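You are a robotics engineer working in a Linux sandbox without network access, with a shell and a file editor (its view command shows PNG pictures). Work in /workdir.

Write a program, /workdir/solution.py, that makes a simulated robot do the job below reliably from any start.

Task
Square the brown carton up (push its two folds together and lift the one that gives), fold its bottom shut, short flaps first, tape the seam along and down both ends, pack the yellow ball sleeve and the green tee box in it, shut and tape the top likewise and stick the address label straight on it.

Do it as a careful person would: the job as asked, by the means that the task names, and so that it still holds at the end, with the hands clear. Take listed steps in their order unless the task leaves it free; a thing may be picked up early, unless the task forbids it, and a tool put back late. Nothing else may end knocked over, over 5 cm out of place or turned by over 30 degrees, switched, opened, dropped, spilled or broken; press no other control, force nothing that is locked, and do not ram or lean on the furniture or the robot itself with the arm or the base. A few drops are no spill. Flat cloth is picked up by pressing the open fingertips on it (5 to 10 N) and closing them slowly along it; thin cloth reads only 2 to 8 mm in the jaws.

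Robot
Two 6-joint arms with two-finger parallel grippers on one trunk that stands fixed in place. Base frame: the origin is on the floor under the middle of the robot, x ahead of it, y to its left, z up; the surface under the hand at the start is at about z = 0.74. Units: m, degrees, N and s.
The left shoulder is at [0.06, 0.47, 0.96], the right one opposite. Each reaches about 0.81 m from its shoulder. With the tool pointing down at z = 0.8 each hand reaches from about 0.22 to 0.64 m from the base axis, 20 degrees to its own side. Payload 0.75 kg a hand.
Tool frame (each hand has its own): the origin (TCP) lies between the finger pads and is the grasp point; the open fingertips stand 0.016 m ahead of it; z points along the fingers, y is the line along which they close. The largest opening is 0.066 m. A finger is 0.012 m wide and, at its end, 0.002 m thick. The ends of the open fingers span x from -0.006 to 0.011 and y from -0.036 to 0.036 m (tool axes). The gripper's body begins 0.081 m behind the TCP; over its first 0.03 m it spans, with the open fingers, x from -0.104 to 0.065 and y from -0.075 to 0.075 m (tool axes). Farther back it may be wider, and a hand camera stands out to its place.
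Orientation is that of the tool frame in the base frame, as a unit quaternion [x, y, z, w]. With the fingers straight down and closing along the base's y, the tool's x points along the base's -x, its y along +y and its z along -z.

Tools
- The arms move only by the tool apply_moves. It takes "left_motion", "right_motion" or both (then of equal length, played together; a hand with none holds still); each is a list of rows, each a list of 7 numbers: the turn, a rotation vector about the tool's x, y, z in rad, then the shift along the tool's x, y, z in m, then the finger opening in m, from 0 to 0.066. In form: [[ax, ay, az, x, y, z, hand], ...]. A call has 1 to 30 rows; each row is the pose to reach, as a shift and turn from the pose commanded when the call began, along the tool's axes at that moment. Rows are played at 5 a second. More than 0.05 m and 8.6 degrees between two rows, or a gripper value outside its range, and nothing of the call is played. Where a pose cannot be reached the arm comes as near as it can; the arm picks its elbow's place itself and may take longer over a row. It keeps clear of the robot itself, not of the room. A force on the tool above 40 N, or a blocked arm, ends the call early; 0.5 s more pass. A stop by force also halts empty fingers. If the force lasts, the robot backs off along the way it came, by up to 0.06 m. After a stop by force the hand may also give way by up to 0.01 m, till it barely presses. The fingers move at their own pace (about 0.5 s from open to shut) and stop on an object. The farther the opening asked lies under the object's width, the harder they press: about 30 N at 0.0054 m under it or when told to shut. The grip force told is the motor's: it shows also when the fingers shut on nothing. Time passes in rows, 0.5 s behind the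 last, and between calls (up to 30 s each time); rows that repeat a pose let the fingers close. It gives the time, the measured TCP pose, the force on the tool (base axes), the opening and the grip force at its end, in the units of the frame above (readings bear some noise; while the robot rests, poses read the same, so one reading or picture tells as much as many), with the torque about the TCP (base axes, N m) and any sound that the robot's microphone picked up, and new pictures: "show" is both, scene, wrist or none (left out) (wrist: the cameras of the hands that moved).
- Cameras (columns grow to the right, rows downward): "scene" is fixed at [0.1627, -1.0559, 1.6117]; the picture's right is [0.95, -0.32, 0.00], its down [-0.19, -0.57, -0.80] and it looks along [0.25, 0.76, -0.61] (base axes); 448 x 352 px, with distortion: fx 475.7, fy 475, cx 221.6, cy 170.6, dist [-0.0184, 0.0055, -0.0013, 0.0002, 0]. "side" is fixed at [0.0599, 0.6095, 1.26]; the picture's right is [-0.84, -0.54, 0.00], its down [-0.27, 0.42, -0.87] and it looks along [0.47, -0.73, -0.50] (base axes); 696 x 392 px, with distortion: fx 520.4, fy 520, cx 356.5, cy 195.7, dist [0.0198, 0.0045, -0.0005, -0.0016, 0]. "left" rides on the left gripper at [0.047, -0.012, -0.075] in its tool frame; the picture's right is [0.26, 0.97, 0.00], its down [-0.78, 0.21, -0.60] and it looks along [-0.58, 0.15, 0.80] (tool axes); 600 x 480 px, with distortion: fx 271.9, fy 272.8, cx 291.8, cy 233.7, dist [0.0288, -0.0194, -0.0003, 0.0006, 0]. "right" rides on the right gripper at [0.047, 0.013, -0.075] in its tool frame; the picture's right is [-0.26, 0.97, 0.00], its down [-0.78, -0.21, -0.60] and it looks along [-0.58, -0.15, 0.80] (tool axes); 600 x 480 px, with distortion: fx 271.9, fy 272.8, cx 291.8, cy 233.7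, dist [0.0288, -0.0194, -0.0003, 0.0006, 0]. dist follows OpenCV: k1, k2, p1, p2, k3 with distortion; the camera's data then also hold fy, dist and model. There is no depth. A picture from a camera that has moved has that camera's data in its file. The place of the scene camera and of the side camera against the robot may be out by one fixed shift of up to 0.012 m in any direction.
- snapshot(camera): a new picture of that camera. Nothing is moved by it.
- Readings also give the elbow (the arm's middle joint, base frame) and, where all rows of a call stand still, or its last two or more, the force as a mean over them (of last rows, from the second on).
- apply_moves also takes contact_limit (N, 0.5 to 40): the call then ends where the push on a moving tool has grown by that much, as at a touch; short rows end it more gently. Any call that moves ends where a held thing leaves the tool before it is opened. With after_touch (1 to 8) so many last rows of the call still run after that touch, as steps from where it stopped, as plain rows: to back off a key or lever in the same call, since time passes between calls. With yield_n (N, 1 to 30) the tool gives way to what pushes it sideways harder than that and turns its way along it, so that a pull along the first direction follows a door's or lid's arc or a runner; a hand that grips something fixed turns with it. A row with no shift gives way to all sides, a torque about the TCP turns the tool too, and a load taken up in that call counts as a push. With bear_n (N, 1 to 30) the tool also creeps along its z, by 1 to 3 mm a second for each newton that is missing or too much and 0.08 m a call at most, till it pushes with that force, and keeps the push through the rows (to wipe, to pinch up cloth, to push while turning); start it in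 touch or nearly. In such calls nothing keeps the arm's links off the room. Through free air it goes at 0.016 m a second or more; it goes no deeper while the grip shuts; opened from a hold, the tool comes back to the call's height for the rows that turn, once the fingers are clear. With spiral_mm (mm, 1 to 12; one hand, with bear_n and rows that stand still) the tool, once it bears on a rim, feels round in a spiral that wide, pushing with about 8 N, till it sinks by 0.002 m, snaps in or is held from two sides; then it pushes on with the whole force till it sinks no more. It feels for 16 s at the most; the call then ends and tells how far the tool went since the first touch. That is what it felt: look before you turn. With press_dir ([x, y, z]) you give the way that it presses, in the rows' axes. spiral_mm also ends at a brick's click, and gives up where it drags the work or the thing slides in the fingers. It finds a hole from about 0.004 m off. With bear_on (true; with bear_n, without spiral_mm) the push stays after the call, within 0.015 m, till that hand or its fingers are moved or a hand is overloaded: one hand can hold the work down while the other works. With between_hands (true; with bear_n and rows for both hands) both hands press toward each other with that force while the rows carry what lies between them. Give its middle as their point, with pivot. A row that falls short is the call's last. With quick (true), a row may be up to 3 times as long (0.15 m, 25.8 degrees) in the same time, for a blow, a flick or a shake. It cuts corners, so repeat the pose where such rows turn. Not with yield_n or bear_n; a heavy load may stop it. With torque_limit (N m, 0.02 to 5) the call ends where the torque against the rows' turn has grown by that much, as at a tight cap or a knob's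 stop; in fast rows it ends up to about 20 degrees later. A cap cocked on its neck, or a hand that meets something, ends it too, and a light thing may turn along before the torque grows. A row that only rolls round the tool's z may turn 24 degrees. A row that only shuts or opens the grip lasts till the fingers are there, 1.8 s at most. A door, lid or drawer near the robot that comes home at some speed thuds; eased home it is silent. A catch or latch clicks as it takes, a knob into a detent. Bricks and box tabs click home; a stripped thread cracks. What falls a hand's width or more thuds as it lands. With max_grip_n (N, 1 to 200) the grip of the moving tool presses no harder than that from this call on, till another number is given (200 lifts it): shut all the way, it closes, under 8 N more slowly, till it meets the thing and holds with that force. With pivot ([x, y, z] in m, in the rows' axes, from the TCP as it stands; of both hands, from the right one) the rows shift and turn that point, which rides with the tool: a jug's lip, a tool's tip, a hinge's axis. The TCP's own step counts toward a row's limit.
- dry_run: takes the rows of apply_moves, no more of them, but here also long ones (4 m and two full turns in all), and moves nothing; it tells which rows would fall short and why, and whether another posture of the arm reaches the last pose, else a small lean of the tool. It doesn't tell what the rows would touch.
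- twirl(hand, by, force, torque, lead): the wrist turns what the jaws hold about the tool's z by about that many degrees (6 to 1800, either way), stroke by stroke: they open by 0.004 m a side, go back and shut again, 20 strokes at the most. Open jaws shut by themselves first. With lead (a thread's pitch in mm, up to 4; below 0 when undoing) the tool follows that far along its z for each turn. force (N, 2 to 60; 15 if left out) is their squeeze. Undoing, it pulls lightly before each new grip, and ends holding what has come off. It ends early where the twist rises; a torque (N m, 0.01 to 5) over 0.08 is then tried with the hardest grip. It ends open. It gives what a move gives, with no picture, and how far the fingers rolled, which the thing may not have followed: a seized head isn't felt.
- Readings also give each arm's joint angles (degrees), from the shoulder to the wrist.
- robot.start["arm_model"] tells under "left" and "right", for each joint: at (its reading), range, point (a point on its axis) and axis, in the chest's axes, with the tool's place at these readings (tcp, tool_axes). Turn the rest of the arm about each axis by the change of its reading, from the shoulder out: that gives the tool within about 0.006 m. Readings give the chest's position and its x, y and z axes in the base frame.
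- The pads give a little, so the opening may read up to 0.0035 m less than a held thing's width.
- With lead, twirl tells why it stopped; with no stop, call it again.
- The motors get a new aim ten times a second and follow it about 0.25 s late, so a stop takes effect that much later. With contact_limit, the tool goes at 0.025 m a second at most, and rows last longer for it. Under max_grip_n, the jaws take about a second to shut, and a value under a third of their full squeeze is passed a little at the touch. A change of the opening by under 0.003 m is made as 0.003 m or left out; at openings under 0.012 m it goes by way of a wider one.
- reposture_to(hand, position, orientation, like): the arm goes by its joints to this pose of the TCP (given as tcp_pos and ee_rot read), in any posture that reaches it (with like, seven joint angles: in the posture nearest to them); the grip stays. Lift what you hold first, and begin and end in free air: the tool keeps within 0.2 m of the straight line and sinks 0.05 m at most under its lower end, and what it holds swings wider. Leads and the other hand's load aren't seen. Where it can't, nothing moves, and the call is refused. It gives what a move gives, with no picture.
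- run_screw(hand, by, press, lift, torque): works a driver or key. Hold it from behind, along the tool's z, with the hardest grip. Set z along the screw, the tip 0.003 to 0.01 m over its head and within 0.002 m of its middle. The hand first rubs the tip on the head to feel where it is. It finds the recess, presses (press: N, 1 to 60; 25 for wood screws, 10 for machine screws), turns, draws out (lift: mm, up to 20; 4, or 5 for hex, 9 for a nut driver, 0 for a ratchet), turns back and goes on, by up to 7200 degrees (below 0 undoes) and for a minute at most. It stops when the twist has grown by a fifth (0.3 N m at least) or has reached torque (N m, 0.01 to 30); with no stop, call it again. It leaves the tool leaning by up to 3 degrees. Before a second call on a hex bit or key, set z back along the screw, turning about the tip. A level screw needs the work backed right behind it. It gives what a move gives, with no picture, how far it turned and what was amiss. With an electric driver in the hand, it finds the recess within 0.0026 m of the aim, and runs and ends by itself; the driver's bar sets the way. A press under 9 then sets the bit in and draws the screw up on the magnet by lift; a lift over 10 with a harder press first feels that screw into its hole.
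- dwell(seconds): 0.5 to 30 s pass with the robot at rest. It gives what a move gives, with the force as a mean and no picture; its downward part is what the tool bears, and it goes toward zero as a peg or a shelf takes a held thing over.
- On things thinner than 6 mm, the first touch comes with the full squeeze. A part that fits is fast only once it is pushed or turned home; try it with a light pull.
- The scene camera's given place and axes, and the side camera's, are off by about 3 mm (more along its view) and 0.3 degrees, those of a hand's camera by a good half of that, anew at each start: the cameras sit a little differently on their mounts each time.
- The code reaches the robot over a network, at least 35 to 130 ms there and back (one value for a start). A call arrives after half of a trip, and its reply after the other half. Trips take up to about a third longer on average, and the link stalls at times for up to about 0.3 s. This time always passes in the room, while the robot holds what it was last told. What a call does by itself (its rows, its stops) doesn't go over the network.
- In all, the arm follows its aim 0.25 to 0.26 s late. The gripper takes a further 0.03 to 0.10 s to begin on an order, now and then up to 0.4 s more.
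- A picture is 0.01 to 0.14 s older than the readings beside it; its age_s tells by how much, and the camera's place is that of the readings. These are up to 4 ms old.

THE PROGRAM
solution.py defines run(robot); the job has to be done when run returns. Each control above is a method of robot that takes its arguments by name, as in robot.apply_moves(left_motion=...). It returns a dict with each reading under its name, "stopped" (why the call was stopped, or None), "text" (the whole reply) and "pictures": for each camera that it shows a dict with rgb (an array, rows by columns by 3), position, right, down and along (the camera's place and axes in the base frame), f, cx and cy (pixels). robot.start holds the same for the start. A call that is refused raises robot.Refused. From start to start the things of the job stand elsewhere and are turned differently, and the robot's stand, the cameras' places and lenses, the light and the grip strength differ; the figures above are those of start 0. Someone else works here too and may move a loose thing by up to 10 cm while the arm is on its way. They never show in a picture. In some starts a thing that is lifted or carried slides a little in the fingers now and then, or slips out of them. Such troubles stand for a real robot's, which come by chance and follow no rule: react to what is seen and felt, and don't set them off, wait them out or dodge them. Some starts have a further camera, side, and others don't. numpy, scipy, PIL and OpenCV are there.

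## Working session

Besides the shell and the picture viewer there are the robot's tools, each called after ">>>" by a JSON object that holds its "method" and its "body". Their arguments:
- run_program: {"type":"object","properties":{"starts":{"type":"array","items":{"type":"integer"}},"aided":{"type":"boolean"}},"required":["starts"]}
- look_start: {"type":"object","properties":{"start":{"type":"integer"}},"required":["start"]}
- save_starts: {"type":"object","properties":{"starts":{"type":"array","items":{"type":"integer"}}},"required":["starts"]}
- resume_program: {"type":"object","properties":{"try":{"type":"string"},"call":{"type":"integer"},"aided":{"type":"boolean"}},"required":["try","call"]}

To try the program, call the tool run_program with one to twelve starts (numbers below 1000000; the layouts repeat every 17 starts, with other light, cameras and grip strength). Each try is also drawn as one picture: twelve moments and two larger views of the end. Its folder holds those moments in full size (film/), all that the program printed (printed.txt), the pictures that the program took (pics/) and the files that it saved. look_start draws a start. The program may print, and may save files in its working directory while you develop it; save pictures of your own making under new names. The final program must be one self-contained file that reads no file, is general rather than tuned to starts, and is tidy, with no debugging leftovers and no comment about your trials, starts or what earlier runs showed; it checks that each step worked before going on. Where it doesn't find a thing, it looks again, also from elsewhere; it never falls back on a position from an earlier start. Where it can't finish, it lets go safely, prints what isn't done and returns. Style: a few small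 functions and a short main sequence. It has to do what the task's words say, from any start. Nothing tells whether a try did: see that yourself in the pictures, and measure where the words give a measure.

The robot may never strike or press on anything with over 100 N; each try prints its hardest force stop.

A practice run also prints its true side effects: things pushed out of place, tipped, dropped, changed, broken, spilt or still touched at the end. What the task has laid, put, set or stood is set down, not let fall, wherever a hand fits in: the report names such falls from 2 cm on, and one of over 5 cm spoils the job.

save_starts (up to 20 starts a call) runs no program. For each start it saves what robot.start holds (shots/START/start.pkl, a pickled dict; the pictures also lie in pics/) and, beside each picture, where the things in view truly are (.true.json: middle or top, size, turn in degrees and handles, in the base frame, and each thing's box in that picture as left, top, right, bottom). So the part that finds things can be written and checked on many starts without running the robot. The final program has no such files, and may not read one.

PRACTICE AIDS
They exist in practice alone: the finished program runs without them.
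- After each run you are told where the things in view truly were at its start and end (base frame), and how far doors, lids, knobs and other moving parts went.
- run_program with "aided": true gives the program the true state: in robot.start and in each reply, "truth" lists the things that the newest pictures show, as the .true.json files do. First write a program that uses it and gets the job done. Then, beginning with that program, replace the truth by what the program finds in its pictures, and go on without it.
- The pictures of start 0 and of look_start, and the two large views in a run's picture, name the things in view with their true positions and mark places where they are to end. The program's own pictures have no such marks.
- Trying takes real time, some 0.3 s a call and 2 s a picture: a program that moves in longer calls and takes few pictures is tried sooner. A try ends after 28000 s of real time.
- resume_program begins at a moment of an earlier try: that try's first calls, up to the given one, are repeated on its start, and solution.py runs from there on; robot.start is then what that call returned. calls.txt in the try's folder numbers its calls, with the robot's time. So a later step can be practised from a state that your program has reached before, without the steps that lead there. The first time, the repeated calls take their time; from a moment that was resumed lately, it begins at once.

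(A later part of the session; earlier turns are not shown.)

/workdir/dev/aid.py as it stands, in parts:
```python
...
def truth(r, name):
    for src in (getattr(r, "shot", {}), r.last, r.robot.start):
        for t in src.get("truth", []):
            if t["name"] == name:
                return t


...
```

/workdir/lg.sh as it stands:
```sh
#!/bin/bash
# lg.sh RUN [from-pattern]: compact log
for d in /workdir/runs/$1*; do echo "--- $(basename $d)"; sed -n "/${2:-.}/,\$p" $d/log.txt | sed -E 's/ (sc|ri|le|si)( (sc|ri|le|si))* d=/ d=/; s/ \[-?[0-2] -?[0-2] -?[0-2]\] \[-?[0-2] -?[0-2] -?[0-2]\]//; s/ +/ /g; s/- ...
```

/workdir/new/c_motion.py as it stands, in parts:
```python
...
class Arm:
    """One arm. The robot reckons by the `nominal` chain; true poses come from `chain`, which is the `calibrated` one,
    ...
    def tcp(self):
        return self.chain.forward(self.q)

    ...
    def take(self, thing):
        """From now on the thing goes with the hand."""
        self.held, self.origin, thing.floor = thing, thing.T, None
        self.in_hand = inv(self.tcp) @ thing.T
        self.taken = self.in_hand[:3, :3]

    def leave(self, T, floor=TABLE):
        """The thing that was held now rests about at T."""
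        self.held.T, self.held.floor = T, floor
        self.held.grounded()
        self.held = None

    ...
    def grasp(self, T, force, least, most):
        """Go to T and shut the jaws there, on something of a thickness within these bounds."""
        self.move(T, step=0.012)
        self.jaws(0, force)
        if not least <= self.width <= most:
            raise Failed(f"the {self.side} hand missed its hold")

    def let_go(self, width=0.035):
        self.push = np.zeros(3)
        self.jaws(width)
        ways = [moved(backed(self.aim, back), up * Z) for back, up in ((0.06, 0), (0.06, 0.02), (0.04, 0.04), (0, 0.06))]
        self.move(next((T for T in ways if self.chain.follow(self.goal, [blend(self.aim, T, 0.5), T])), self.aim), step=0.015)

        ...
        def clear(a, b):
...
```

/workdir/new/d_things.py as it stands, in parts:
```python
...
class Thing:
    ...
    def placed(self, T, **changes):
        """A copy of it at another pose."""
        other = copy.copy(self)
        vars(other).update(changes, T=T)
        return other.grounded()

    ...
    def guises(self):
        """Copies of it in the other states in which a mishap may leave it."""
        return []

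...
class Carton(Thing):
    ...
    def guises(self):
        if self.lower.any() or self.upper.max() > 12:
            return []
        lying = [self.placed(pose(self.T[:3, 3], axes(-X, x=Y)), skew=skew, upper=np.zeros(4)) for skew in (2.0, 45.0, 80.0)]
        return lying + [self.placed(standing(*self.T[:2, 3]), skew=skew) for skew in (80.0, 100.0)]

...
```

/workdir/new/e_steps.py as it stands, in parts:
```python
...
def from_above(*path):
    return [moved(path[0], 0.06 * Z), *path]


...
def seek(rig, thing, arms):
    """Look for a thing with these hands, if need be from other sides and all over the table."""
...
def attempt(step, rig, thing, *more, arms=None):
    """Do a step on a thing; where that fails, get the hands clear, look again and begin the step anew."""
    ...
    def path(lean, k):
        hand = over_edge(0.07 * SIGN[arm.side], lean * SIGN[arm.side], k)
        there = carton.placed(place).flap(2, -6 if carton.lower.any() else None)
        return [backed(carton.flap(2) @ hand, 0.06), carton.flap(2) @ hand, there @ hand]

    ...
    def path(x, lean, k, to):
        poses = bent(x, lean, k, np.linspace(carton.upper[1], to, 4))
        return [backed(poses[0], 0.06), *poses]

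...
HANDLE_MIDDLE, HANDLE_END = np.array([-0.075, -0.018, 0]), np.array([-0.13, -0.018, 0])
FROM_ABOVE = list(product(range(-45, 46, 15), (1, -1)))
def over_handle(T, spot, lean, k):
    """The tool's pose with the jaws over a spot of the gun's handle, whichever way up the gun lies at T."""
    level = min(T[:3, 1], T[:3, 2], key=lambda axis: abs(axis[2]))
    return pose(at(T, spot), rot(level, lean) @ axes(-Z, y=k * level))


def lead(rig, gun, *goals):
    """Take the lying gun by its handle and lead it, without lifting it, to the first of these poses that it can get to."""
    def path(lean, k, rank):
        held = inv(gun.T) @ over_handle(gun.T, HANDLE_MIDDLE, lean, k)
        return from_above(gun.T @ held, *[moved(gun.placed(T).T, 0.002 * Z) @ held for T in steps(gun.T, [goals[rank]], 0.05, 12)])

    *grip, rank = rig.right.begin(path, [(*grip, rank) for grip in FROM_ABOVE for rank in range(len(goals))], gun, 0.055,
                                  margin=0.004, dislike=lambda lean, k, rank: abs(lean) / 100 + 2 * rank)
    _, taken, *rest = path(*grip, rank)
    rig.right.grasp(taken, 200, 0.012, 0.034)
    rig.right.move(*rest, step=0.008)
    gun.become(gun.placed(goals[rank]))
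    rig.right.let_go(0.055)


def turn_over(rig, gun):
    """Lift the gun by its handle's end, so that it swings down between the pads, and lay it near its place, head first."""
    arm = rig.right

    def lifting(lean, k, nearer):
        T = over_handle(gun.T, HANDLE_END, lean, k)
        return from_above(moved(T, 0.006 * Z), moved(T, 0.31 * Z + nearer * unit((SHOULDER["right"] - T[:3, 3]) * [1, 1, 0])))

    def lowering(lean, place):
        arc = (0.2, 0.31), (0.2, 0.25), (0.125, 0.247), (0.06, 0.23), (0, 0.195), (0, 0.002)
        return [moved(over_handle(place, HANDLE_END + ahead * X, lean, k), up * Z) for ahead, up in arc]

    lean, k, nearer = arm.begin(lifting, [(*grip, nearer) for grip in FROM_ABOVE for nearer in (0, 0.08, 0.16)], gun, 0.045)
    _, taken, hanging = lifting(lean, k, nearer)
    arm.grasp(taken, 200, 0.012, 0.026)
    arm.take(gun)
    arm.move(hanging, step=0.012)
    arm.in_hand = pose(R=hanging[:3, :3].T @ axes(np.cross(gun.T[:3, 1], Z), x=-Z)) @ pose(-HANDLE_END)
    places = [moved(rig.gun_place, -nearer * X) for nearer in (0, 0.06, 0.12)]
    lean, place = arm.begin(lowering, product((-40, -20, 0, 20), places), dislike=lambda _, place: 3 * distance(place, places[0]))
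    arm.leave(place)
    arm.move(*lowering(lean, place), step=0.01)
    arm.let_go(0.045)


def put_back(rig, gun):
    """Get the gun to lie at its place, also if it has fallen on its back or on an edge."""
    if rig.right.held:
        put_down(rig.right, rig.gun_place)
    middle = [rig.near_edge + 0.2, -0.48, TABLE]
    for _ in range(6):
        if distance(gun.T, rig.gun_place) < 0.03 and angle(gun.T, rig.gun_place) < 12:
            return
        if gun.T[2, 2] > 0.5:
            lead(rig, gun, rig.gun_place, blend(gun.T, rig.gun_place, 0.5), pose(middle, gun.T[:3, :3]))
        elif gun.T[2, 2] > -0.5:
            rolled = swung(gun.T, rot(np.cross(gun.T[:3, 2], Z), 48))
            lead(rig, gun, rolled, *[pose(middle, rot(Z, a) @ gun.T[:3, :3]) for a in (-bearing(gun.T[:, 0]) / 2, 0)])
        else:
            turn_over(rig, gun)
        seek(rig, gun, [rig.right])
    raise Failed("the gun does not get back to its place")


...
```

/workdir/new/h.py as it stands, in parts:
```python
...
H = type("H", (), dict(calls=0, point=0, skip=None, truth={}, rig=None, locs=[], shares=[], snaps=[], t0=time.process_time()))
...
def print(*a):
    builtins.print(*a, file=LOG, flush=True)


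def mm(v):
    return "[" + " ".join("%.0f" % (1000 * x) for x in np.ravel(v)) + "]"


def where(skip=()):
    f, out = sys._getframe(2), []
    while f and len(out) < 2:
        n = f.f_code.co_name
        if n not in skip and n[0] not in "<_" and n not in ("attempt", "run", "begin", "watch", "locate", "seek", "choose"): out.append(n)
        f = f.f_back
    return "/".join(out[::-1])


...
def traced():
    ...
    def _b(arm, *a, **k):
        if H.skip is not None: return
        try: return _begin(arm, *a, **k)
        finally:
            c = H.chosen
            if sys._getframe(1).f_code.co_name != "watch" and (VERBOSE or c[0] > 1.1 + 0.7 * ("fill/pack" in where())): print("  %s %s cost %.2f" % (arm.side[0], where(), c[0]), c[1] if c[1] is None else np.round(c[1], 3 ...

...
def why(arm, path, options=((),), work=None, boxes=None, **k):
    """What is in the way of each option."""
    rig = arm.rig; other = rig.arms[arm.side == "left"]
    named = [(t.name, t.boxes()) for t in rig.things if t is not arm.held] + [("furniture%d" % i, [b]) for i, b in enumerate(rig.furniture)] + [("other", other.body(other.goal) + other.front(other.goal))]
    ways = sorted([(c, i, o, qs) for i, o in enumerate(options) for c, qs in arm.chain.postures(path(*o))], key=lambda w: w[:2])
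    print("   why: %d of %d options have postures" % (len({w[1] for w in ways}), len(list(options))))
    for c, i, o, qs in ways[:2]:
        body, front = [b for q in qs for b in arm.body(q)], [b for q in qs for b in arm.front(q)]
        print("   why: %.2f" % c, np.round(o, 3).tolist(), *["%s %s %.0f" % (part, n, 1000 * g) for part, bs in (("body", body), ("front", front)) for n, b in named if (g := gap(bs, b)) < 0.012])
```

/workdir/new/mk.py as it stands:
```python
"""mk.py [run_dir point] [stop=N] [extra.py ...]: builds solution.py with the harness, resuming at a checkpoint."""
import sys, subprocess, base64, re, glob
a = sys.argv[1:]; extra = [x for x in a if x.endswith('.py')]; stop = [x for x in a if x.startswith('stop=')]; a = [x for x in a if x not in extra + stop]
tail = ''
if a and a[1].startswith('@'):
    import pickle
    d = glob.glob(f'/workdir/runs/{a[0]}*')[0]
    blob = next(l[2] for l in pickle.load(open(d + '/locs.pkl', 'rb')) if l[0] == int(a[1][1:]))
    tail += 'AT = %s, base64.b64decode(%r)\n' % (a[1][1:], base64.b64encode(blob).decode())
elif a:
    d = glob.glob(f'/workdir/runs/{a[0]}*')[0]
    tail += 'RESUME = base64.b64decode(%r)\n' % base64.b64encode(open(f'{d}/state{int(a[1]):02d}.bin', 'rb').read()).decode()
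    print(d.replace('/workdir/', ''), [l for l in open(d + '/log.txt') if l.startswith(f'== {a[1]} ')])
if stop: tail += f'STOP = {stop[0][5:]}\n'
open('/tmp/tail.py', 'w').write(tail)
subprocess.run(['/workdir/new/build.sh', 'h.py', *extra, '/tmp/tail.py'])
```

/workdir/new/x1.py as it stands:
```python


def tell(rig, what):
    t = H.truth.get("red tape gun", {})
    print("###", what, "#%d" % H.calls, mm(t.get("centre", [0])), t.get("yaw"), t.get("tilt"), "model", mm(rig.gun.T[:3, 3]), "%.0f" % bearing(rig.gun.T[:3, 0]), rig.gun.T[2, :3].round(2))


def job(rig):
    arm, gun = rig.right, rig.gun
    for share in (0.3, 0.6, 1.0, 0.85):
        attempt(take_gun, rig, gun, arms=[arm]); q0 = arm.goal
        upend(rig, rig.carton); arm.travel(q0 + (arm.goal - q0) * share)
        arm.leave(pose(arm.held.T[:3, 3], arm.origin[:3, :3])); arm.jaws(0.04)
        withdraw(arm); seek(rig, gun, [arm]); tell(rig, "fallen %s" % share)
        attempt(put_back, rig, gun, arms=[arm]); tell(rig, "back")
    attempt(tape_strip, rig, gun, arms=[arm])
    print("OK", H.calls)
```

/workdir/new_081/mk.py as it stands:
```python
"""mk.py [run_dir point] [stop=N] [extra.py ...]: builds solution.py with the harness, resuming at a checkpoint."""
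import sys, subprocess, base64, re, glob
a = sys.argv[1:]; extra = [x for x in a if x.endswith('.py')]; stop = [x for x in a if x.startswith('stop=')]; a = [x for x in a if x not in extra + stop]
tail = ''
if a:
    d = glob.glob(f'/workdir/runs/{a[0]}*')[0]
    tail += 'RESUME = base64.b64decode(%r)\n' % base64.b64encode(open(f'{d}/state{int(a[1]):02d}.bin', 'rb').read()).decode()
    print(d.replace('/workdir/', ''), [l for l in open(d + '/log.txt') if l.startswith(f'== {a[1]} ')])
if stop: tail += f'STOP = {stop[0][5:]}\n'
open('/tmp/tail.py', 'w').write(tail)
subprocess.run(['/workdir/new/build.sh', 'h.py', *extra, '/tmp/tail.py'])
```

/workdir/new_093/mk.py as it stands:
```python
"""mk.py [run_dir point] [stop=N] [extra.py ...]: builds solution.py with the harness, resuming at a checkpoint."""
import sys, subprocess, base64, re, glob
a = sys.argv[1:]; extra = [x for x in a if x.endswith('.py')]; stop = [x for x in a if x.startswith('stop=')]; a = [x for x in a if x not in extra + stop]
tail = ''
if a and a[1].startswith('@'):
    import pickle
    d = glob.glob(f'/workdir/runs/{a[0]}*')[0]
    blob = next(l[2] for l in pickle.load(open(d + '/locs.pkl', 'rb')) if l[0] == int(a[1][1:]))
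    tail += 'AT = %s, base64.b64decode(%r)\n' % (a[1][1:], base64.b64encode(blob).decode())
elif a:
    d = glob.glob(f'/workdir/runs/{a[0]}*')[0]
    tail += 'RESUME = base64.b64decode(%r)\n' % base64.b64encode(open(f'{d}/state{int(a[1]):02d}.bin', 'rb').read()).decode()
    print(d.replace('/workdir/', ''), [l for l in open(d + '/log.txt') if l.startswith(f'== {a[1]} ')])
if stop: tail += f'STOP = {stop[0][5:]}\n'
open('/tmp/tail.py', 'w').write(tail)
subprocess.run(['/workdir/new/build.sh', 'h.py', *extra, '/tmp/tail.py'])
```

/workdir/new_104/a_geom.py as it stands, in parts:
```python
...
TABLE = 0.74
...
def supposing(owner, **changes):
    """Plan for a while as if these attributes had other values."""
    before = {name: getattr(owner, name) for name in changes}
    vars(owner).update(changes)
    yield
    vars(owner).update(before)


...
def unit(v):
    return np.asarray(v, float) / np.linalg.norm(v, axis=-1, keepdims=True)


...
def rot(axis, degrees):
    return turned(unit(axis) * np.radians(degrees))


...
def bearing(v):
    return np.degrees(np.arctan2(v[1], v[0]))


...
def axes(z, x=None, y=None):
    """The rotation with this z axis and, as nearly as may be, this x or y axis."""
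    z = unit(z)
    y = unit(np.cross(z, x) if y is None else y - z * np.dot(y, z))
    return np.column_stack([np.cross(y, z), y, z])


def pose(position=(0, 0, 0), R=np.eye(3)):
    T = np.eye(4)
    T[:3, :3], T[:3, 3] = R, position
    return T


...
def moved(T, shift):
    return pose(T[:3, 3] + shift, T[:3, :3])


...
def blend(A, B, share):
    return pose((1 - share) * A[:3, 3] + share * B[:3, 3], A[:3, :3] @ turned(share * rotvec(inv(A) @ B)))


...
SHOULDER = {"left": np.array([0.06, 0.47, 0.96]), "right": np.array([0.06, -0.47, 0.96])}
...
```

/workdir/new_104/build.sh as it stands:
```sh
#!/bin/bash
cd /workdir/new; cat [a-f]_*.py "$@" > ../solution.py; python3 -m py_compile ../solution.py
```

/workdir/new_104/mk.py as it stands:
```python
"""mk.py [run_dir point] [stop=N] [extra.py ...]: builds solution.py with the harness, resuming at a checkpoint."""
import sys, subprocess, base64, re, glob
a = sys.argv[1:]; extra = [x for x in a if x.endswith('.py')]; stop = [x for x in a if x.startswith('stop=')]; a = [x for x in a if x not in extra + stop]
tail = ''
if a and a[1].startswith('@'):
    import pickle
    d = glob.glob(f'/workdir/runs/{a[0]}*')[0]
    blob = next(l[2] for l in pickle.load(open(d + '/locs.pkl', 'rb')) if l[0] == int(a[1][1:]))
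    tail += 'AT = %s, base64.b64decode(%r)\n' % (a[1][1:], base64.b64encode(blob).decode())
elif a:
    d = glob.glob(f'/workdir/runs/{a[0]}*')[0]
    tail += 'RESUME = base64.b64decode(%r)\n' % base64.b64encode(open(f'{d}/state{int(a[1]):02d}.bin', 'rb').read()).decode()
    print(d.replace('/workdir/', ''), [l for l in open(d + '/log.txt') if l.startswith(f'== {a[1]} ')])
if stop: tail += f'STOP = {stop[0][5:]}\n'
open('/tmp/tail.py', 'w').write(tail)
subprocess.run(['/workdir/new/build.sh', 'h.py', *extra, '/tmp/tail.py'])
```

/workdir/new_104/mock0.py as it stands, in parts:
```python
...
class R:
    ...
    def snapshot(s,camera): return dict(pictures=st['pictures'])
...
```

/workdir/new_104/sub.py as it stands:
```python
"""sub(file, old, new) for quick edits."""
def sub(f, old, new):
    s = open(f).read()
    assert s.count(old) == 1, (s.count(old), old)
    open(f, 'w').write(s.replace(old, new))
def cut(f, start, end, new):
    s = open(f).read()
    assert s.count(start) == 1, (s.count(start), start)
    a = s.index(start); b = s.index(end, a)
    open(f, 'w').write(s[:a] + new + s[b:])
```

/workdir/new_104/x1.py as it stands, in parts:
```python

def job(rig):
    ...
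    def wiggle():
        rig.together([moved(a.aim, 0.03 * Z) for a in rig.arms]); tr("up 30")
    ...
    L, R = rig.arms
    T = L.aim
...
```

```bash
cd /workdir; W=170 ./lg.sh 109_start61 | grep -v "upend cost\|take_gun" | head -90
```

```text
--- 109_start61
 #462 see job tape gun 0.06 0.44 0.44 0.28 0.85 0.43 0.43 0.44 d=273 [476 -581] 59 err [0 2 -2] 2 tilt 90
### fallen 0.3 #462 [476 -583 789] 57.0 90 model [476 -581 787] 59 [ 0.36 0.93 0. ]
== 2 put_back tape gun #463 t=645 cpu=3
 #469 see put_back/lead tape gun 0.77 0.76 d=2 [475 -582] 59 err [-1 1 -2] 2 tilt 90
 r put_back/lead cost 0.82 [-15, 1, 0] [ -32 23 103 18 56 -105]
 #472 grasp r put_back/lead w=34.0 f=33
 #481 see job/put_back tape gun 0.5 0.39 0.92 d=130 [490 -585] 23 
 #487 see put_back/lead tape gun 0.94 d=4 [489 -585] 22 err [0 2 0] 0 tilt 0
 r put_back/lead cost 0.07 [0, 1, 0] [-23 22 107 0 52 -49]
 #490 grasp r put_back/lead w=21.6 f=33
 #499 see job/put_back tape gun 0.99 d=5 [624 -552] -4 err [1 1 0] 1 tilt 0
### back #499 [623 -553 769] -5.0 0 model [624 -552 769] -4 [0. 0. 1.]
 #524 see job tape gun 0.09 0.45 0.46 0.41 0.92 d=243 [569 -462] 64 
### fallen 0.6 #524 [570 -463 789] 62.0 90 model [569 -462 787] 64 [ 0.36 0.93 0. ]
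== 4 put_back tape gun #525 t=723 cpu=8
 why: 30 of 42 options have postures
 why: 0.04 [0, 1, 1] body tape gun -2 front tape gun -15
 why: 0.04 [0, 1, 2] body tape gun -2 front tape gun -14
 #532 see put_back/lead tape gun 0.84 d=2 [569 -463] 64 err [-1 0 -2] 2 tilt 90
 r put_back/lead cost 1.76 [-45, 1, 0] [ -24 35 94 53 63 -122]
 #535 grasp r put_back/lead w=34.0 f=33
 #543 see job/put_back tape gun 0.49 0.37 0.94 d=120 [584 -466] 35 err [1 2 0] 1 tilt 0
 #548 see put_back/lead tape gun 0.9 d=2 [583 -467] 35 err [0 1 0] 1 tilt 0
 r put_back/lead cost 0.07 [0, 1, 0] [ -6 33 86 -1 61 -44]
 #551 grasp r put_back/lead w=21.6 f=33
 #560 see job/put_back tape gun 0.98 d=9 [625 -548] -2 err [0 1 0] 1 tilt 0
### back #560 [625 -549 769] -3.0 0 model [625 -548 769] -2 [0. 0. 1.]
 #577 move/play heard: thud
 #585 see job tape gun 0.0 0.91 0.91 0.58 0.46 0.09 0.92 0.92 d=390 [626 -557] 61 
### fallen 1.0 #585 [499 -374 1031] 8.0 92 model [626 -557 769] 61 [0. 0. 1.]
== 6 put_back tape gun #586 t=796 cpu=13
 #592 see put_back/lead tape gun 0.91 d=4 [626 -557] 60 err [-1 1 0] 0 tilt 0
 r put_back/lead cost 0.44 [0, 1, 0] [-16 53 49 0 78 -80]
 #595 grasp r put_back/lead w=21.6 f=33
 #604 see job/put_back tape gun 0.98 d=6 [626 -550] -3 err [1 1 0] 1 tilt 0
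### back #604 [625 -551 769] -4.0 0 model [626 -550 769] -3 [0. 0. 1.]
 #621 move/play heard: thud
 #629 see job tape gun 0.0 0.91 0.91 0.36 0.45 0.38 0.9 0.91 d=320 [554 -497] 76 
### fallen 0.85 #629 [513 -379 1003] 84.0 86 model [554 -497 769] 76 [0. 0. 1.]
== 8 put_back tape gun #630 t=854 cpu=17
 #637 see put_back/lead tape gun 0.94 d=2 [555 -496] 75 err [0 2 0] 0 tilt 0
 r put_back/lead cost 0.08 [0, 1, 0] [-12 38 77 -1 65 -90]
 #640 grasp r put_back/lead w=21.6 f=33
 #649 see job/put_back tape gun 0.98 d=7 [624 -549] -3 err [1 1 0] 1 tilt 0
### back #649 [623 -550 769] -4.0 0 model [624 -549 769] -3 [0. 0. 1.]
== 9 tape_strip tape gun #650 t=874 cpu=18
 #663 press l job/tape_strip [0 0 0] [0. 0. 7.]
 #670 see tape_strip/roll_up 0.91 0.95 d=8 [411 -35] 91 sk 91 err [3 0 0] 0 w90 b 90 94 90 90 err [2 -1 0] dir 0 -1 grip [-58 -17 -3] [ 0.62 0.02 0.78]
 #679 see tape_strip/roll_along 0.78 0.09 0.1 0.09 0.2 0.79 0.78 0.74 0.5 0.17 0.06 0.06 0.9 d=3 [412 -33] 91 sk 91 err [2 0 0] 0 w90 b 90 94 90 90 err [1 0 0] dir 0 -1 g
 #681 press r tape_strip/roll_along [0 0 -1] [2. 3. 5.]
 #683 move/play heard: snap
 #687 see tape_strip/roll_along 1.0 0.98 d=1 [412 -33] 91 sk 91 err [2 0 0] 0 w90 b 90 94 90 90 err [1 0 0] dir 1 -1 grip [-62 -16 -4] [ 0.62 0. 0.78]
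== 10 put_back tape gun #690 t=936 cpu=25
 r put_back/put_down cost 0.72 [] [-11 23 99 5 33 -13]
 #703 shows tape_strip/taped 1.00
 #708 shows tape_strip/taped 1.00
OK 708
```

```bash
cd /workdir/new; sed -i 's/rig.right.grasp(taken, 200, 0.012, 0.034)/rig.right.grasp(taken, 200, 0.012, 0.04)/' e_steps.py; python3 - <<'E'
from sub import *
cut('x1.py','    for share in','    print("OK"','''    for yaw in (10, 60):
        with supposing(rig, gun_place=gun.placed(pose([0.53, -0.52, 0], rot(Z, yaw))).guises()[1].T):
            turn_over(rig, gun)
        seek(rig, gun, [arm]); tell(rig, "laid on its back")
        attempt(put_back, rig, gun, arms=[arm]); tell(rig, "back")
''')
E
python3 mk.py 104_start61 @439 x1.py
```

```text
(no output)
```

>>> {"method": "resume_program", "body": {"try": "runs/104_start61", "call": 439, "aided": true}}

```text
start 61: the program ran to its end; ended at 629 s after 12 calls; force stops 0; side effects: mail carton back bottom is still touched; mail carton front bottom is still touched; mail gun is still touched; picture: runs/110_start61/film.png
truly, at the start (base frame, m): brown carton middle [0.44, -0.148, 0.742], turned -81.0 degrees; yellow ball sleeve middle [0.368, 0.134, 0.763], turned 90.0 degrees; brown carton inside top [0.396, -0.155, 0.818], turned -81.0 degrees; green tee box middle [0.479, 0.145, 0.755], turned 175.0 degrees; address label middle [0.586, 0.138, 0.815], turned -73.0 degrees; brown carton left bottom flap middle [0.352, -0.131, 0.748], turned to 0.0 degrees (shut 90.0, open 0.0); brown carton front bottom flap middle [0.353, -0.162, 0.742], turned to 0.0 degrees (shut 90.0, open 0.0); brown carton left wall middle [0.436, -0.118, 0.748], turned to 2.0 degrees (shut 90.0, open 0.0); brown carton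 back bottom flap middle [0.376, -0.31, 0.751], turned to 0.0 degrees (shut 90.0, open 0.0); brown carton back wall middle [0.463, -0.296, 0.751], turned to 178.0 degrees (shut 90.0, open 0.0); brown carton right bottom flap middle [0.384, -0.339, 0.744], turned to -0.0 degrees (shut 90.0, open 0.0); brown carton left top flap middle [0.52, -0.105, 0.748], turned to 0.0 degrees (shut 90.0, open 0.0); brown carton front top flap middle [0.528, -0.134, 0.742], turned to 0.0 degrees (shut 90.0, open 0.0); brown carton right wall middle [0.468, -0.326, 0.744], turned to 2.0 degrees (shut 90.0, open 0.0); label feeder middle [0.62, 0.148, 0.777], turned -73.0 degrees; brown carton back top flap middle [0.551, -0.282, 0.751], turned to 0.0 degrees (shut 90.0, open 0.0)
truly, at the end (base frame, m): brown carton middle [0.332, -0.038, 0.866], turned -89.0 degrees; yellow ball sleeve middle [0.487, 0.398, 0.763], turned -180.0 degrees; brown carton inside top [0.409, -0.036, 0.911], turned -89.0 degrees; green tee box middle [0.547, 0.314, 0.755], turned -180.0 degrees; address label middle [0.586, 0.138, 0.815], turned -73.0 degrees; brown carton left bottom flap middle [0.408, 0.033, 0.913], turned to 89.7 degrees (shut 90.0, open 0.0); brown carton left wall middle [0.407, 0.071, 0.866], turned to 90.4 degrees (shut 90.0, open 0.0); brown carton back bottom flap middle [0.447, -0.035, 0.917], turned to 89.9 degrees (shut 90.0, open 0.0); brown carton front bottom flap middle [0.37, -0.037, 0.917], turned to 90.0 degrees (shut 90.0, open 0.0); brown carton back wall middle [0.486, -0.034, 0.866], turned to 89.6 degrees (shut 90.0, open 0.0); brown carton right bottom flap middle [0.409, -0.105, 0.91], turned to 94.6 degrees (shut 90.0, open 0.0); brown carton left top flap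 middle [0.407, 0.071, 0.782], turned to 0.0 degrees (shut 90.0, open 0.0); red tape gun middle [0.495, -0.514, 0.945], turned -170.0 degrees; brown carton back top flap middle [0.486, -0.034, 0.778], turned to 0.1 degrees (shut 90.0, open 0.0); brown carton front top flap middle [0.333, -0.038, 0.778], turned to 2.2 degrees (shut 90.0, open 0.0); brown carton right wall middle [0.41, -0.143, 0.866], turned to 90.4 degrees (shut 90.0, open 0.0)
truly, parts that move: brown carton left bottom flap turns from 90 (shut) to 0 (open) degrees: 0 at the start, 0 to 89.7 on the way, 89.7 at the end; brown carton front bottom flap turns from 90 (shut) to 0 (open) degrees: 0 at the start, 0 to 90 on the way, 90 at the end; brown carton left wall turns from 90 (shut) to 0 (open) degrees: 2 at the start, 2 to 90.4 on the way, 90.4 at the end; brown carton back bottom flap turns from 90 (shut) to 0 (open) degrees: 0 at the start, 0 to 90 on the way, 89.9 at the end; brown carton back wall turns from 90 (shut) to 0 (open) degrees: 178 at the start, 89.6 to 178 on the way, 89.6 at the end; brown carton right bottom flap turns from 90 (shut) to 0 (open) degrees: -0 at the start, -0 to 94.6 on the way, 94.6 at the end; brown carton left top flap turns from 90 (shut) to 0 (open) degrees: 0 at the start, 0 to 0 on the way, 0 at the end; brown carton front top flap turns from 90 (shut) to 0 (open) degrees: 0 at the start, 0 to 2.2 on the way, 2.2 at the end
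```

```bash
cd /workdir; W=170 ./lg.sh 110_start61 | grep -v "upend cost\|take_gun" | head -70
```

```text
--- 110_start61
 #445 see job/turn_over tape gun 0.97 d=2 [626 -551] -5 err [1 1 0] 0 tilt 0
 r job/turn_over cost 0.02 [0.0, 1.0, 0.16] [-11 27 95 -1 58 -9]
 #448 grasp r job/turn_over w=21.6 f=33
 return _wrapfunc(a, 'round', decimals=decimals, out=out)
 return _wrapit(obj, method, *args, **kwds)
 conv = _array_converter(obj)
ValueError: setting an array element with a sequence. The requested array has an inhomogeneous shape after 1 dimensions. The detected shape was (2,) + inhomogeneous part.
```

```bash
cd /workdir/new; python3 - <<'E'
from sub import *
sub('h.py','c[1] if c[1] is None else np.round(c[1], 3).tolist()','c[1] if c[1] is None else opt(c[1])')
sub('h.py','np.round(o, 3).tolist(), *[','opt(o), *[')
sub('h.py','def where(skip','def opt(o):\n    return "(" + " ".join("%g" % round(x, 3) if np.ndim(x) == 0 else mm(x[:3, 3]) for x in o) + ")"\n\n\ndef where(skip')
E
python3 mk.py 104_start61 @439 x1.py
```

```text
(no output)
```

>>> {"method": "resume_program", "body": {"try": "runs/104_start61", "call": 439, "aided": true}}

```text
start 61: the program ran to its end; ended at 714 s after 91 calls; force stops 0; side effects: mail gun on the floor; mail carton back bottom is still touched; mail carton front bottom is still touched; picture: runs/111_start61/film.png
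truly, at the start (base frame, m): brown carton middle [0.44, -0.148, 0.742], turned -81.0 degrees; yellow ball sleeve middle [0.368, 0.134, 0.763], turned 90.0 degrees; brown carton inside top [0.396, -0.155, 0.818], turned -81.0 degrees; green tee box middle [0.479, 0.145, 0.755], turned 175.0 degrees; address label middle [0.586, 0.138, 0.815], turned -73.0 degrees; brown carton left bottom flap middle [0.352, -0.131, 0.748], turned to 0.0 degrees (shut 90.0, open 0.0); brown carton front bottom flap middle [0.353, -0.162, 0.742], turned to 0.0 degrees (shut 90.0, open 0.0); brown carton left wall middle [0.436, -0.118, 0.748], turned to 2.0 degrees (shut 90.0, open 0.0); brown carton back bottom flap middle [0.376, -0.31, 0.751], turned to 0.0 degrees (shut 90.0, open 0.0); brown carton back wall middle [0.463, -0.296, 0.751], turned to 178.0 degrees (shut 90.0, open 0.0); brown carton right bottom flap middle [0.384, -0.339, 0.744], turned to -0.0 degrees (shut 90.0, open 0.0); brown carton left top flap middle [0.52, -0.105, 0.748], turned to 0.0 degrees (shut 90.0, open 0.0); brown carton front top flap middle [0.528, -0.134, 0.742], turned to 0.0 degrees (shut 90.0, open 0.0); brown carton right wall middle [0.468, -0.326, 0.744], turned to 2.0 degrees (shut 90.0, open 0.0); label feeder middle [0.62, 0.148, 0.777], turned -73.0 degrees; brown carton back top flap middle [0.551, -0.282, 0.751], turned to 0.0 degrees (shut 90.0, open 0.0)
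truly, at the end (base frame, m): brown carton middle [0.331, -0.037, 0.866], turned -89.0 degrees; yellow ball sleeve middle [0.487, 0.398, 0.763], turned -180.0 degrees; brown carton inside top [0.408, -0.036, 0.911], turned -89.0 degrees; green tee box middle [0.547, 0.314, 0.755], turned -180.0 degrees; address label middle [0.586, 0.138, 0.815], turned -73.0 degrees; brown carton left bottom flap middle [0.408, 0.033, 0.913], turned to 89.7 degrees (shut 90.0, open 0.0); brown carton left wall middle [0.407, 0.071, 0.866], turned to 90.3 degrees (shut 90.0, open 0.0); brown carton back bottom flap middle [0.447, -0.035, 0.917], turned to 89.8 degrees (shut 90.0, open 0.0); brown carton front bottom flap middle [0.37, -0.037, 0.917], turned to 90.0 degrees (shut 90.0, open 0.0); brown carton back wall middle [0.485, -0.034, 0.866], turned to 89.7 degrees (shut 90.0, open 0.0); brown carton right bottom flap middle [0.409, -0.105, 0.91], turned to 94.6 degrees (shut 90.0, open 0.0); brown carton left top flap middle [0.407, 0.071, 0.782], turned to 0.0 degrees (shut 90.0, open 0.0); brown carton back top flap middle [0.485, -0.034, 0.778], turned to -0.2 degrees (shut 90.0, open 0.0); brown carton front top flap middle [0.333, -0.037, 0.778], turned to 2.3 degrees (shut 90.0, open 0.0); brown carton right wall middle [0.41, -0.143, 0.866], turned to 90.3 degrees (shut 90.0, open 0.0); brown carton right top flap middle [0.41, -0.143, 0.782], turned to -0.0 degrees (shut 90.0, open 0.0)
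truly, parts that move: brown carton left bottom flap turns from 90 (shut) to 0 (open) degrees: 0 at the start, 0 to 89.7 on the way, 89.7 at the end; brown carton front bottom flap turns from 90 (shut) to 0 (open) degrees: 0 at the start, 0 to 90 on the way, 90 at the end; brown carton left wall turns from 90 (shut) to 0 (open) degrees: 2 at the start, 2 to 90.4 on the way, 90.3 at the end; brown carton back bottom flap turns from 90 (shut) to 0 (open) degrees: 0 at the start, 0 to 90 on the way, 89.8 at the end; brown carton back wall turns from 90 (shut) to 0 (open) degrees: 178 at the start, 89.6 to 178 on the way, 89.7 at the end; brown carton right bottom flap turns from 90 (shut) to 0 (open) degrees: -0 at the start, -0 to 94.6 on the way, 94.6 at the end; brown carton left top flap turns from 90 (shut) to 0 (open) degrees: 0 at the start, 0 to 0 on the way, 0 at the end; brown carton front top flap turns from 90 (shut) to 0 (open) degrees: 0 at the start, 0 to 2.5 on the way, 2.3 at the end
```

```bash
cd /workdir; W=170 ./lg.sh 111_start61 | grep -v "upend cost\|take_gun" | head -70
```

```text
--- 111_start61
 #445 see job/turn_over tape gun 0.97 d=3 [627 -552] -5 err [2 0 0] 0 tilt 0
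 r job/turn_over cost 0.02 (0 1 0.16) [-11 27 95 -1 58 -9]
 #448 grasp r job/turn_over w=21.6 f=33
 r job/turn_over cost 0.96 (0 [470 -520 764]) [ -2 26 49 -1 106 165]
 #454 move/play heard: thud, thud
 #464 LOST job tape gun [0.0, 0.0, 0.0, 0.0, 0.0, 0.0, 0.0, 0.0] sc ri le si 
 #470 LOST job tape gun [0.0, 0.0, 0.0, 0.0, 0.0, 0.0, 0.0, 0.0] sc ri le si 
 #476 LOST job tape gun [0.0, 0.0, 0.0, 0.0, 0.0, 0.0, 0.0, 0.0] sc ri le si 
 #481 LOST job tape gun [0.0, 0.0, 0.0, 0.13, 0.65, 0.0, 0.03, 0.0] sc ri si 
 #486 LOST job tape gun [0.0, 0.0, 0.0, 0.0, 0.0, 0.0, 0.0, 0.0] sc ri le 
 #492 LOST job tape gun [0.0, 0.0, 0.0, 0.27, 0.0, 0.1, 0.0, 0.0] sc ri le si 
 #497 LOST job tape gun [0.0, 0.0, 0.0, 0.0, 0.0, 0.0, 0.0, 0.0] sc ri le 
 #504 LOST job tape gun [0.03, 0.0, 0.0, 0.0, 0.0, 0.0, 0.0, 0.2] sc ri le si 
 #510 LOST job tape gun [0.0, 0.0, 0.0, 0.0, 0.0, 0.02, 0.21, 0.0] sc ri le si 
 #515 LOST job tape gun [0.0, 0.0, 0.0, 0.0, 0.0, 0.0, 0.0, 0.0] ri si 
 #520 LOST job tape gun [0.06, 0.0, 0.0, 0.0, 0.0, 0.0, 0.0, 0.0] sc ri si 
 #525 LOST job tape gun [0.24, 0.0, 0.0, 0.0, 0.0, 0.0, 0.0, 0.0] sc ri si 
 #530 LOST job tape gun [0.03, 0.2, 0.0, 0.0, 0.0, 0.0, 0.0, 0.18] sc ri si 
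FAILED #530 <run_path>.Failed: the tape gun is lost
```

```bash
cd /workdir/new; cat > x2.py <<'E'


def job(rig):
    arm, gun, _move, ims = rig.right, rig.gun, Arm.move, []
    def shot(what):
        r = rig.robot.snapshot(camera="scene"); ims.append(r["pictures"]["scene"]["rgb"][90:, 150:])
        t = H.truth.get("red tape gun", {})
        if t: d = np.array(t["centre"]) - t["handles"][0]; print(what, "tcp", mm(arm.tcp[:3, 3]), "centre", mm(t["centre"]), "handle", mm(t["handles"][0]), t["tilt"], "w %.1f" % (arm.width * 1000), np.round(rig.last["right_wrist_force"]), H.calls - t["call"])
        pad = ims + [0 * ims[0]] * (-len(ims) % 4); cv2.imwrite("m.png", np.vstack([np.hstack(pad[k:k + 4]) for k in range(0, len(pad), 4)])[..., ::-1])
    def move(a, *goals, **k):
        if len(goals) != 6: return _move(a, *goals, **k)
        for i, T in enumerate(goals):
            for U in ([T] if i < 5 else [blend(goals[4], T, s) for s in (0.15, 0.3, 0.5, 0.75, 1)]):
                _move(a, U, **k); shot(i)
    Arm.move = move
    with supposing(rig, gun_place=gun.placed(pose([0.53, -0.52, 0], rot(Z, 10))).guises()[1].T):
        turn_over(rig, gun)
    shot("end")
E
python3 mk.py 104_start61 @439 x2.py
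```

```text
(no output)
```

>>> {"method": "resume_program", "body": {"try": "runs/104_start61", "call": 439, "aided": true}}

```text
start 61: the program ran to its end; ended at 649 s after 35 calls; force stops 0; side effects: mail gun on the floor; mail carton back bottom is still touched; mail carton front bottom is still touched; picture: runs/112_start61/film.png
truly, at the start (base frame, m): brown carton middle [0.44, -0.148, 0.742], turned -81.0 degrees; yellow ball sleeve middle [0.368, 0.134, 0.763], turned 90.0 degrees; brown carton inside top [0.396, -0.155, 0.818], turned -81.0 degrees; green tee box middle [0.479, 0.145, 0.755], turned 175.0 degrees; address label middle [0.586, 0.138, 0.815], turned -73.0 degrees; brown carton left bottom flap middle [0.352, -0.131, 0.748], turned to 0.0 degrees (shut 90.0, open 0.0); brown carton front bottom flap middle [0.353, -0.162, 0.742], turned to 0.0 degrees (shut 90.0, open 0.0); brown carton left wall middle [0.436, -0.118, 0.748], turned to 2.0 degrees (shut 90.0, open 0.0); brown carton back bottom flap middle [0.376, -0.31, 0.751], turned to 0.0 degrees (shut 90.0, open 0.0); brown carton back wall middle [0.463, -0.296, 0.751], turned to 178.0 degrees (shut 90.0, open 0.0); brown carton right bottom flap middle [0.384, -0.339, 0.744], turned to -0.0 degrees (shut 90.0, open 0.0); brown carton left top flap middle [0.52, -0.105, 0.748], turned to 0.0 degrees (shut 90.0, open 0.0); brown carton front top flap middle [0.528, -0.134, 0.742], turned to 0.0 degrees (shut 90.0, open 0.0); brown carton right wall middle [0.468, -0.326, 0.744], turned to 2.0 degrees (shut 90.0, open 0.0); label feeder middle [0.62, 0.148, 0.777], turned -73.0 degrees; brown carton back top flap middle [0.551, -0.282, 0.751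], turned to 0.0 degrees (shut 90.0, open 0.0)
truly, at the end (base frame, m): brown carton middle [0.332, -0.038, 0.867], turned -89.0 degrees; yellow ball sleeve middle [0.487, 0.398, 0.763], turned -180.0 degrees; brown carton inside top [0.408, -0.036, 0.911], turned -89.0 degrees; green tee box middle [0.547, 0.314, 0.755], turned -180.0 degrees; address label middle [0.586, 0.138, 0.815], turned -73.0 degrees; brown carton left bottom flap middle [0.408, 0.033, 0.913], turned to 89.7 degrees (shut 90.0, open 0.0); brown carton left wall middle [0.407, 0.071, 0.866], turned to 90.4 degrees (shut 90.0, open 0.0); brown carton back bottom flap middle [0.447, -0.035, 0.917], turned to 89.8 degrees (shut 90.0, open 0.0); brown carton front bottom flap middle [0.37, -0.037, 0.917], turned to 90.0 degrees (shut 90.0, open 0.0); brown carton back wall middle [0.485, -0.034, 0.867], turned to 89.6 degrees (shut 90.0, open 0.0); brown carton right bottom flap middle [0.409, -0.105, 0.91], turned to 94.6 degrees (shut 90.0, open 0.0); brown carton left top flap middle [0.407, 0.071, 0.782], turned to 0.0 degrees (shut 90.0, open 0.0); brown carton back top flap middle [0.485, -0.034, 0.778], turned to -0.1 degrees (shut 90.0, open 0.0); brown carton front top flap middle [0.333, -0.038, 0.778], turned to 2.2 degrees (shut 90.0, open 0.0); brown carton right wall middle [0.41, -0.143, 0.867], turned to 90.4 degrees (shut 90.0, open 0.0); brown carton right top flap middle [0.41, -0.143, 0.782], turned to -0.0 degrees (shut 90.0, open 0.0)
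truly, parts that move: brown carton left bottom flap turns from 90 (shut) to 0 (open) degrees: 0 at the start, 0 to 89.7 on the way, 89.7 at the end; brown carton front bottom flap turns from 90 (shut) to 0 (open) degrees: 0 at the start, 0 to 90 on the way, 90 at the end; brown carton left wall turns from 90 (shut) to 0 (open) degrees: 2 at the start, 2 to 90.4 on the way, 90.4 at the end; brown carton back bottom flap turns from 90 (shut) to 0 (open) degrees: 0 at the start, 0 to 90 on the way, 89.8 at the end; brown carton back wall turns from 90 (shut) to 0 (open) degrees: 178 at the start, 89.6 to 178 on the way, 89.6 at the end; brown carton right bottom flap turns from 90 (shut) to 0 (open) degrees: -0 at the start, -0 to 94.6 on the way, 94.6 at the end; brown carton left top flap turns from 90 (shut) to 0 (open) degrees: 0 at the start, 0 to 0 on the way, 0 at the end; brown carton front top flap turns from 90 (shut) to 0 (open) degrees: 0 at the start, 0 to 2.5 on the way, 2.2 at the end
```

```bash
cd /workdir; W=170 ./lg.sh 112_start61 | head -30
```

```text
--- 112_start61
 #445 see job/turn_over tape gun 0.97 d=2 [626 -551] -5 err [1 1 0] 0 tilt 0
 r job/turn_over cost 0.02 (0 1 0.16) [-11 27 95 -1 58 -9]
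 #448 grasp r job/turn_over w=21.6 f=33
 r job/turn_over cost 0.96 (0 [470 -520 764]) [ -2 26 49 -1 106 165]
0 tcp [536 -491 1078] centre [494 -514 943] handle [522 -492 1031] 70 w 21.6 [-7. 0. -7.] 0
1 tcp [535 -490 1024] centre [492 -514 889] handle [522 -492 977] 70 w 21.6 [ 8. -1. 4.] 0
2 tcp [463 -502 1012] centre [405 -526 883] handle [444 -504 967] 63 w 21.6 [6. 0. 4.] 0
3 tcp [398 -514 986] centre [337 -541 860] handle [379 -516 942] 61 w 21.6 [ 4. 0. -3.] 0
4 tcp [339 -524 947] centre [290 -549 815] handle [324 -526 901] 67 w 21.6 [ 4. 0. -4.] 0
5 tcp [336 -525 919] centre [286 -551 788] handle [321 -528 873] 66 w 21.6 [-2. 0. -1.] 0
5 tcp [336 -526 890] centre [276 -552 763] handle [317 -528 845] 62 w 21.6 [-2. 1. 1.] 0
5 tcp [335 -526 853] centre [258 -556 736] handle [311 -530 811] 53 w 21.6 [-3. 0. 2.] 0
5 tcp [335 -526 805] centre [239 -559 707] handle [305 -531 769] 42 w 22.0 [-4. 0. 8.] 0
5 tcp [344 -526 765] centre [215 -566 749] handle [304 -533 757] 6 w 21.6 [-5. 1. 30.] 0
 #472 move/play heard: thud, thud, thud
end tcp [339 -526 816] centre [215 -566 749] handle [304 -533 757] 6 w 44.8 [-1. -1. -5.] 3
```

View /workdir/runs/112_start61/m.png

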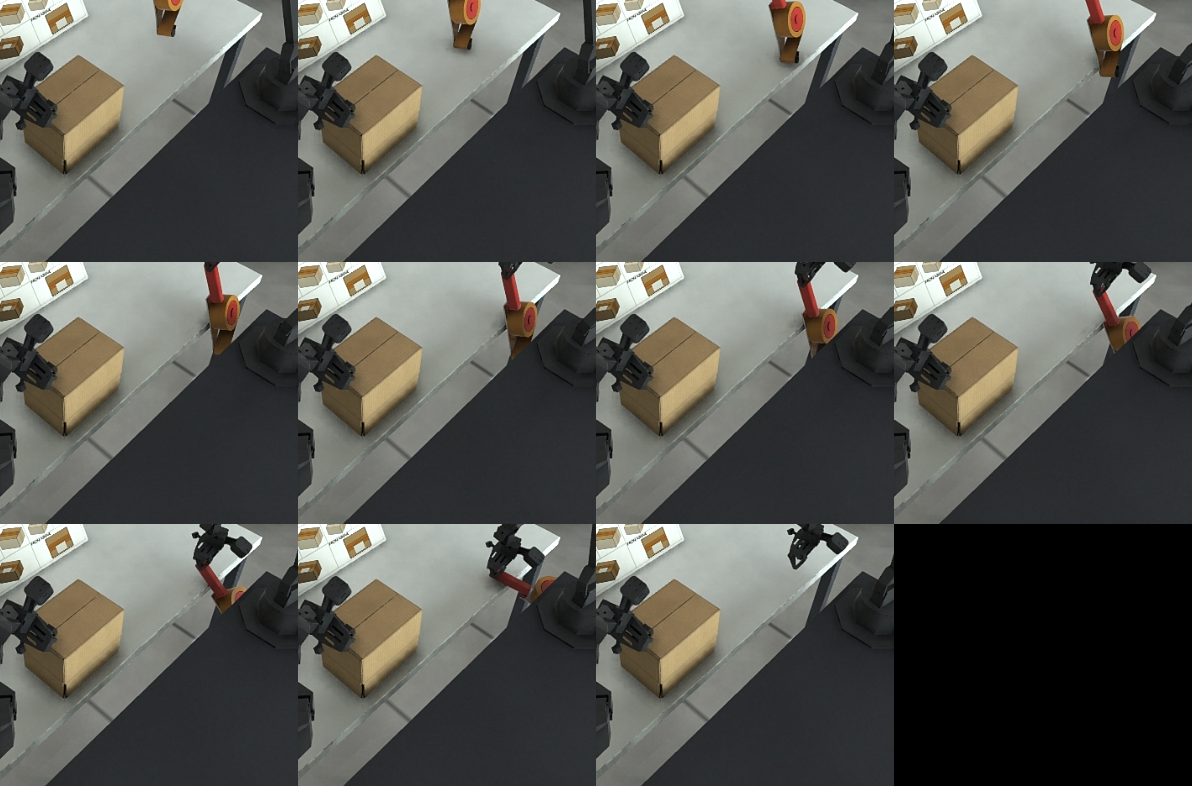

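```bash
cd /workdir/new; cat > ed.py <<'E'
from sub import *
cut('e_steps.py', 'def turn_over(rig, gun):', 'def put_back', '''def turn_over(rig, gun, middle):
    """Lift the gun by its handle's end, so that it hangs between the pads, swing it on past upright and lay it on its plate."""
    arm = rig.right

    def lifting(lean, k, nearer):
        T = over_handle(gun.T, HANDLE_END, lean, k)
        return from_above(moved(T, 0.006 * Z), moved(T, 0.3 * Z + nearer * unit((SHOULDER["right"] - T[:3, 3]) * [1, 1, 0])))

    def lowering(lean, place):
        arc = (0.06, 0.3, 60), (0.17, 0.3, 0), (0.17, 0.24, 0), (0.1, 0.23, 0), (0.04, 0.2, 0), (0, 0.16, 0), (0, 0.004, 0)
        return [moved(over_handle(place, HANDLE_END + ahead * X, lean + back, k), up * Z) for ahead, up, back in arc]

    lean, k, nearer = arm.begin(lifting, [(*grip, nearer) for grip in FROM_ABOVE for nearer in (0, 0.08, 0.16)], gun, 0.045)
    _, taken, hanging = lifting(lean, k, nearer)
    arm.grasp(taken, 200, 0.012, 0.026)
    arm.take(gun)
    arm.move(hanging, step=0.012)
    arm.in_hand = pose(R=hanging[:3, :3].T @ axes(np.cross(gun.T[:3, 1], Z), x=-Z)) @ pose(-HANDLE_END)
    lean, place = arm.begin(lowering, product((-50, -35, -20), [gun.placed(pose(middle, rot(Z, a)), floor=TABLE).T for a in (0, -30, 30)]))
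    arm.leave(place)
    arm.move(*lowering(lean, place), step=0.01)
    arm.let_go(0.045)


''')
sub('e_steps.py', '            turn_over(rig, gun)\n', '            turn_over(rig, gun, middle)\n')
E
python3 ed.py; cat > x2.py <<'E'


def tell(rig, what):
    t = H.truth.get("red tape gun", {})
    print("###", what, "#%d" % H.calls, mm(t.get("centre", [0])), t.get("yaw"), t.get("tilt"), "model", mm(rig.gun.T[:3, 3]), "%.0f" % bearing(rig.gun.T[:3, 0]), rig.gun.T[2, :3].round(2))


def job(rig):
    arm, gun, _move, ims = rig.right, rig.gun, Arm.move, []
    def shot(what):
        r = rig.robot.snapshot(camera="scene"); ims.append(r["pictures"]["scene"]["rgb"][:260, 150:])
        t = H.truth.get("red tape gun", {})
        if t: print(what, "tcp", mm(arm.tcp[:3, 3]), "centre", mm(t["centre"]), "handle", mm(t["handles"][0]), t["tilt"], "w %.1f" % (arm.width * 1000), np.round(rig.last["right_wrist_force"]), H.calls - t["call"])
        pad = ims + [0 * ims[0]] * (-len(ims) % 4); cv2.imwrite("m.png", np.vstack([np.hstack(pad[k:k + 4]) for k in range(0, len(pad), 4)])[..., ::-1])
    def move(a, *goals, **k):
        if len(goals) != 7 or sys._getframe(1).f_code.co_name != "turn_over": return _move(a, *goals, **k)
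        for i, T in enumerate(goals):
            _move(a, T, **k); shot(i)
    Arm.move = move
    _begin = Arm.begin
    def begin(a, path, options=((),), *m, **k):
        if path.__name__ == "lowering" and not ims:
            options = [(l, gun.placed(p @ pose(R=rot(X, 180)), floor=TABLE).T) for l, p in options]
            f = path; path = lambda l, p: [T @ pose(R=np.eye(3)) for T in f(l, p)]
        return _begin(a, path, options, *m, **k)
    turn_over(rig, gun, [rig.near_edge + 0.2, -0.48, TABLE])
    shot("end"); seek(rig, gun, [arm]); tell(rig, "laid")
    attempt(put_back, rig, gun, arms=[arm]); tell(rig, "back")
E
python3 - <<'E'
s=open('/workdir/new/x2.py').read()
a=s.index('    _begin = Arm.begin'); b=s.index('    turn_over(rig, gun, [')
s=s[:a]+'''    _over = over_handle
    def over(T, spot, lean, k):
        """The first time the gun is laid on its back."""
        if sys._getframe(1).f_code.co_name in ("lowering", "<listcomp>") and flag and abs(T[2, 2]) > 0.99 and T is not gun.T or sys._getframe(1).f_code.co_name == "lowering" and flag: k = -k
        return _over(T, spot, lean, k)
    flag = [1]; globals()["over_handle"] = over
'''+s[b:].replace('    shot("end");','    flag.clear(); shot("end");')
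open('/workdir/new/x2.py','w').write(s)
E
sed -i 's/if sys._getframe(1).f_code.co_name in ("lowering", "<listcomp>") and flag and abs(T\[2, 2\]) > 0.99 and T is not gun.T or sys/if sys/' x2.py; python3 mk.py 104_start61 @439 x2.py; (OMP_NUM_THREADS=1 python3 t19.py 1 40 > /tmp/a.txt 2>&1 &  OMP_NUM_THREADS=1 python3 t19.py 2 40 > /tmp/b.txt 2>&1; wait); cat /tmp/a.txt /tmp/b.txt
```

```text
  detour with gun put_back/turn_over 2
13 1 [616 -486] -176 handle [692 -499] ['turn_over', 'begin'] now [616 -486] -1.0 False
14 0 [659 -588] 92 handle [680 -662] ['lead', 'begin'] now [659 -588] 1.0 False
  detour with gun put_back/turn_over 2
15 0 [652 -527] 106 handle [690 -594] ['lead', 'begin'] now [652 -527] 1.0 False
12 0 [633 -674] 109 handle [675 -738] ['lead', 'begin'] now [633 -674] 1.0 False
[((0, 'no'), 3), ((0, 'ok'), 9), ((1, 'no'), 1), ((1, 'ok'), 6), ((2, 'ok'), 9), ((3, 'ok'), 12)]
  detour with gun put_back/turn_over 2
  detour with gun put_back/turn_over 2
5 1 [474 -341] -81 handle [480 -265] ['turn_over', 'begin'] now [474 -341] -1.0 False
7 3 [554 -357] -128 handle [598 -300] ['lead', 'begin'] now [554 -357] 0.0 False
  detour with gun put_back/turn_over 2
  detour with gun put_back/turn_over 2
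9 1 [651 -455] -84 handle [662 -379] ['turn_over', 'begin'] now [651 -455] -1.0 False
11 3 [647 -657] 75 handle [629 -727] ['lead', 'begin'] now [647 -657] 0.0 False
  detour with gun put_back/turn_over 2
  detour with gun put_back/turn_over 2
[((0, 'ok'), 10), ((1, 'no'), 2), ((1, 'ok'), 15), ((2, 'ok'), 7), ((3, 'no'), 2), ((3, 'ok'), 4)]
```

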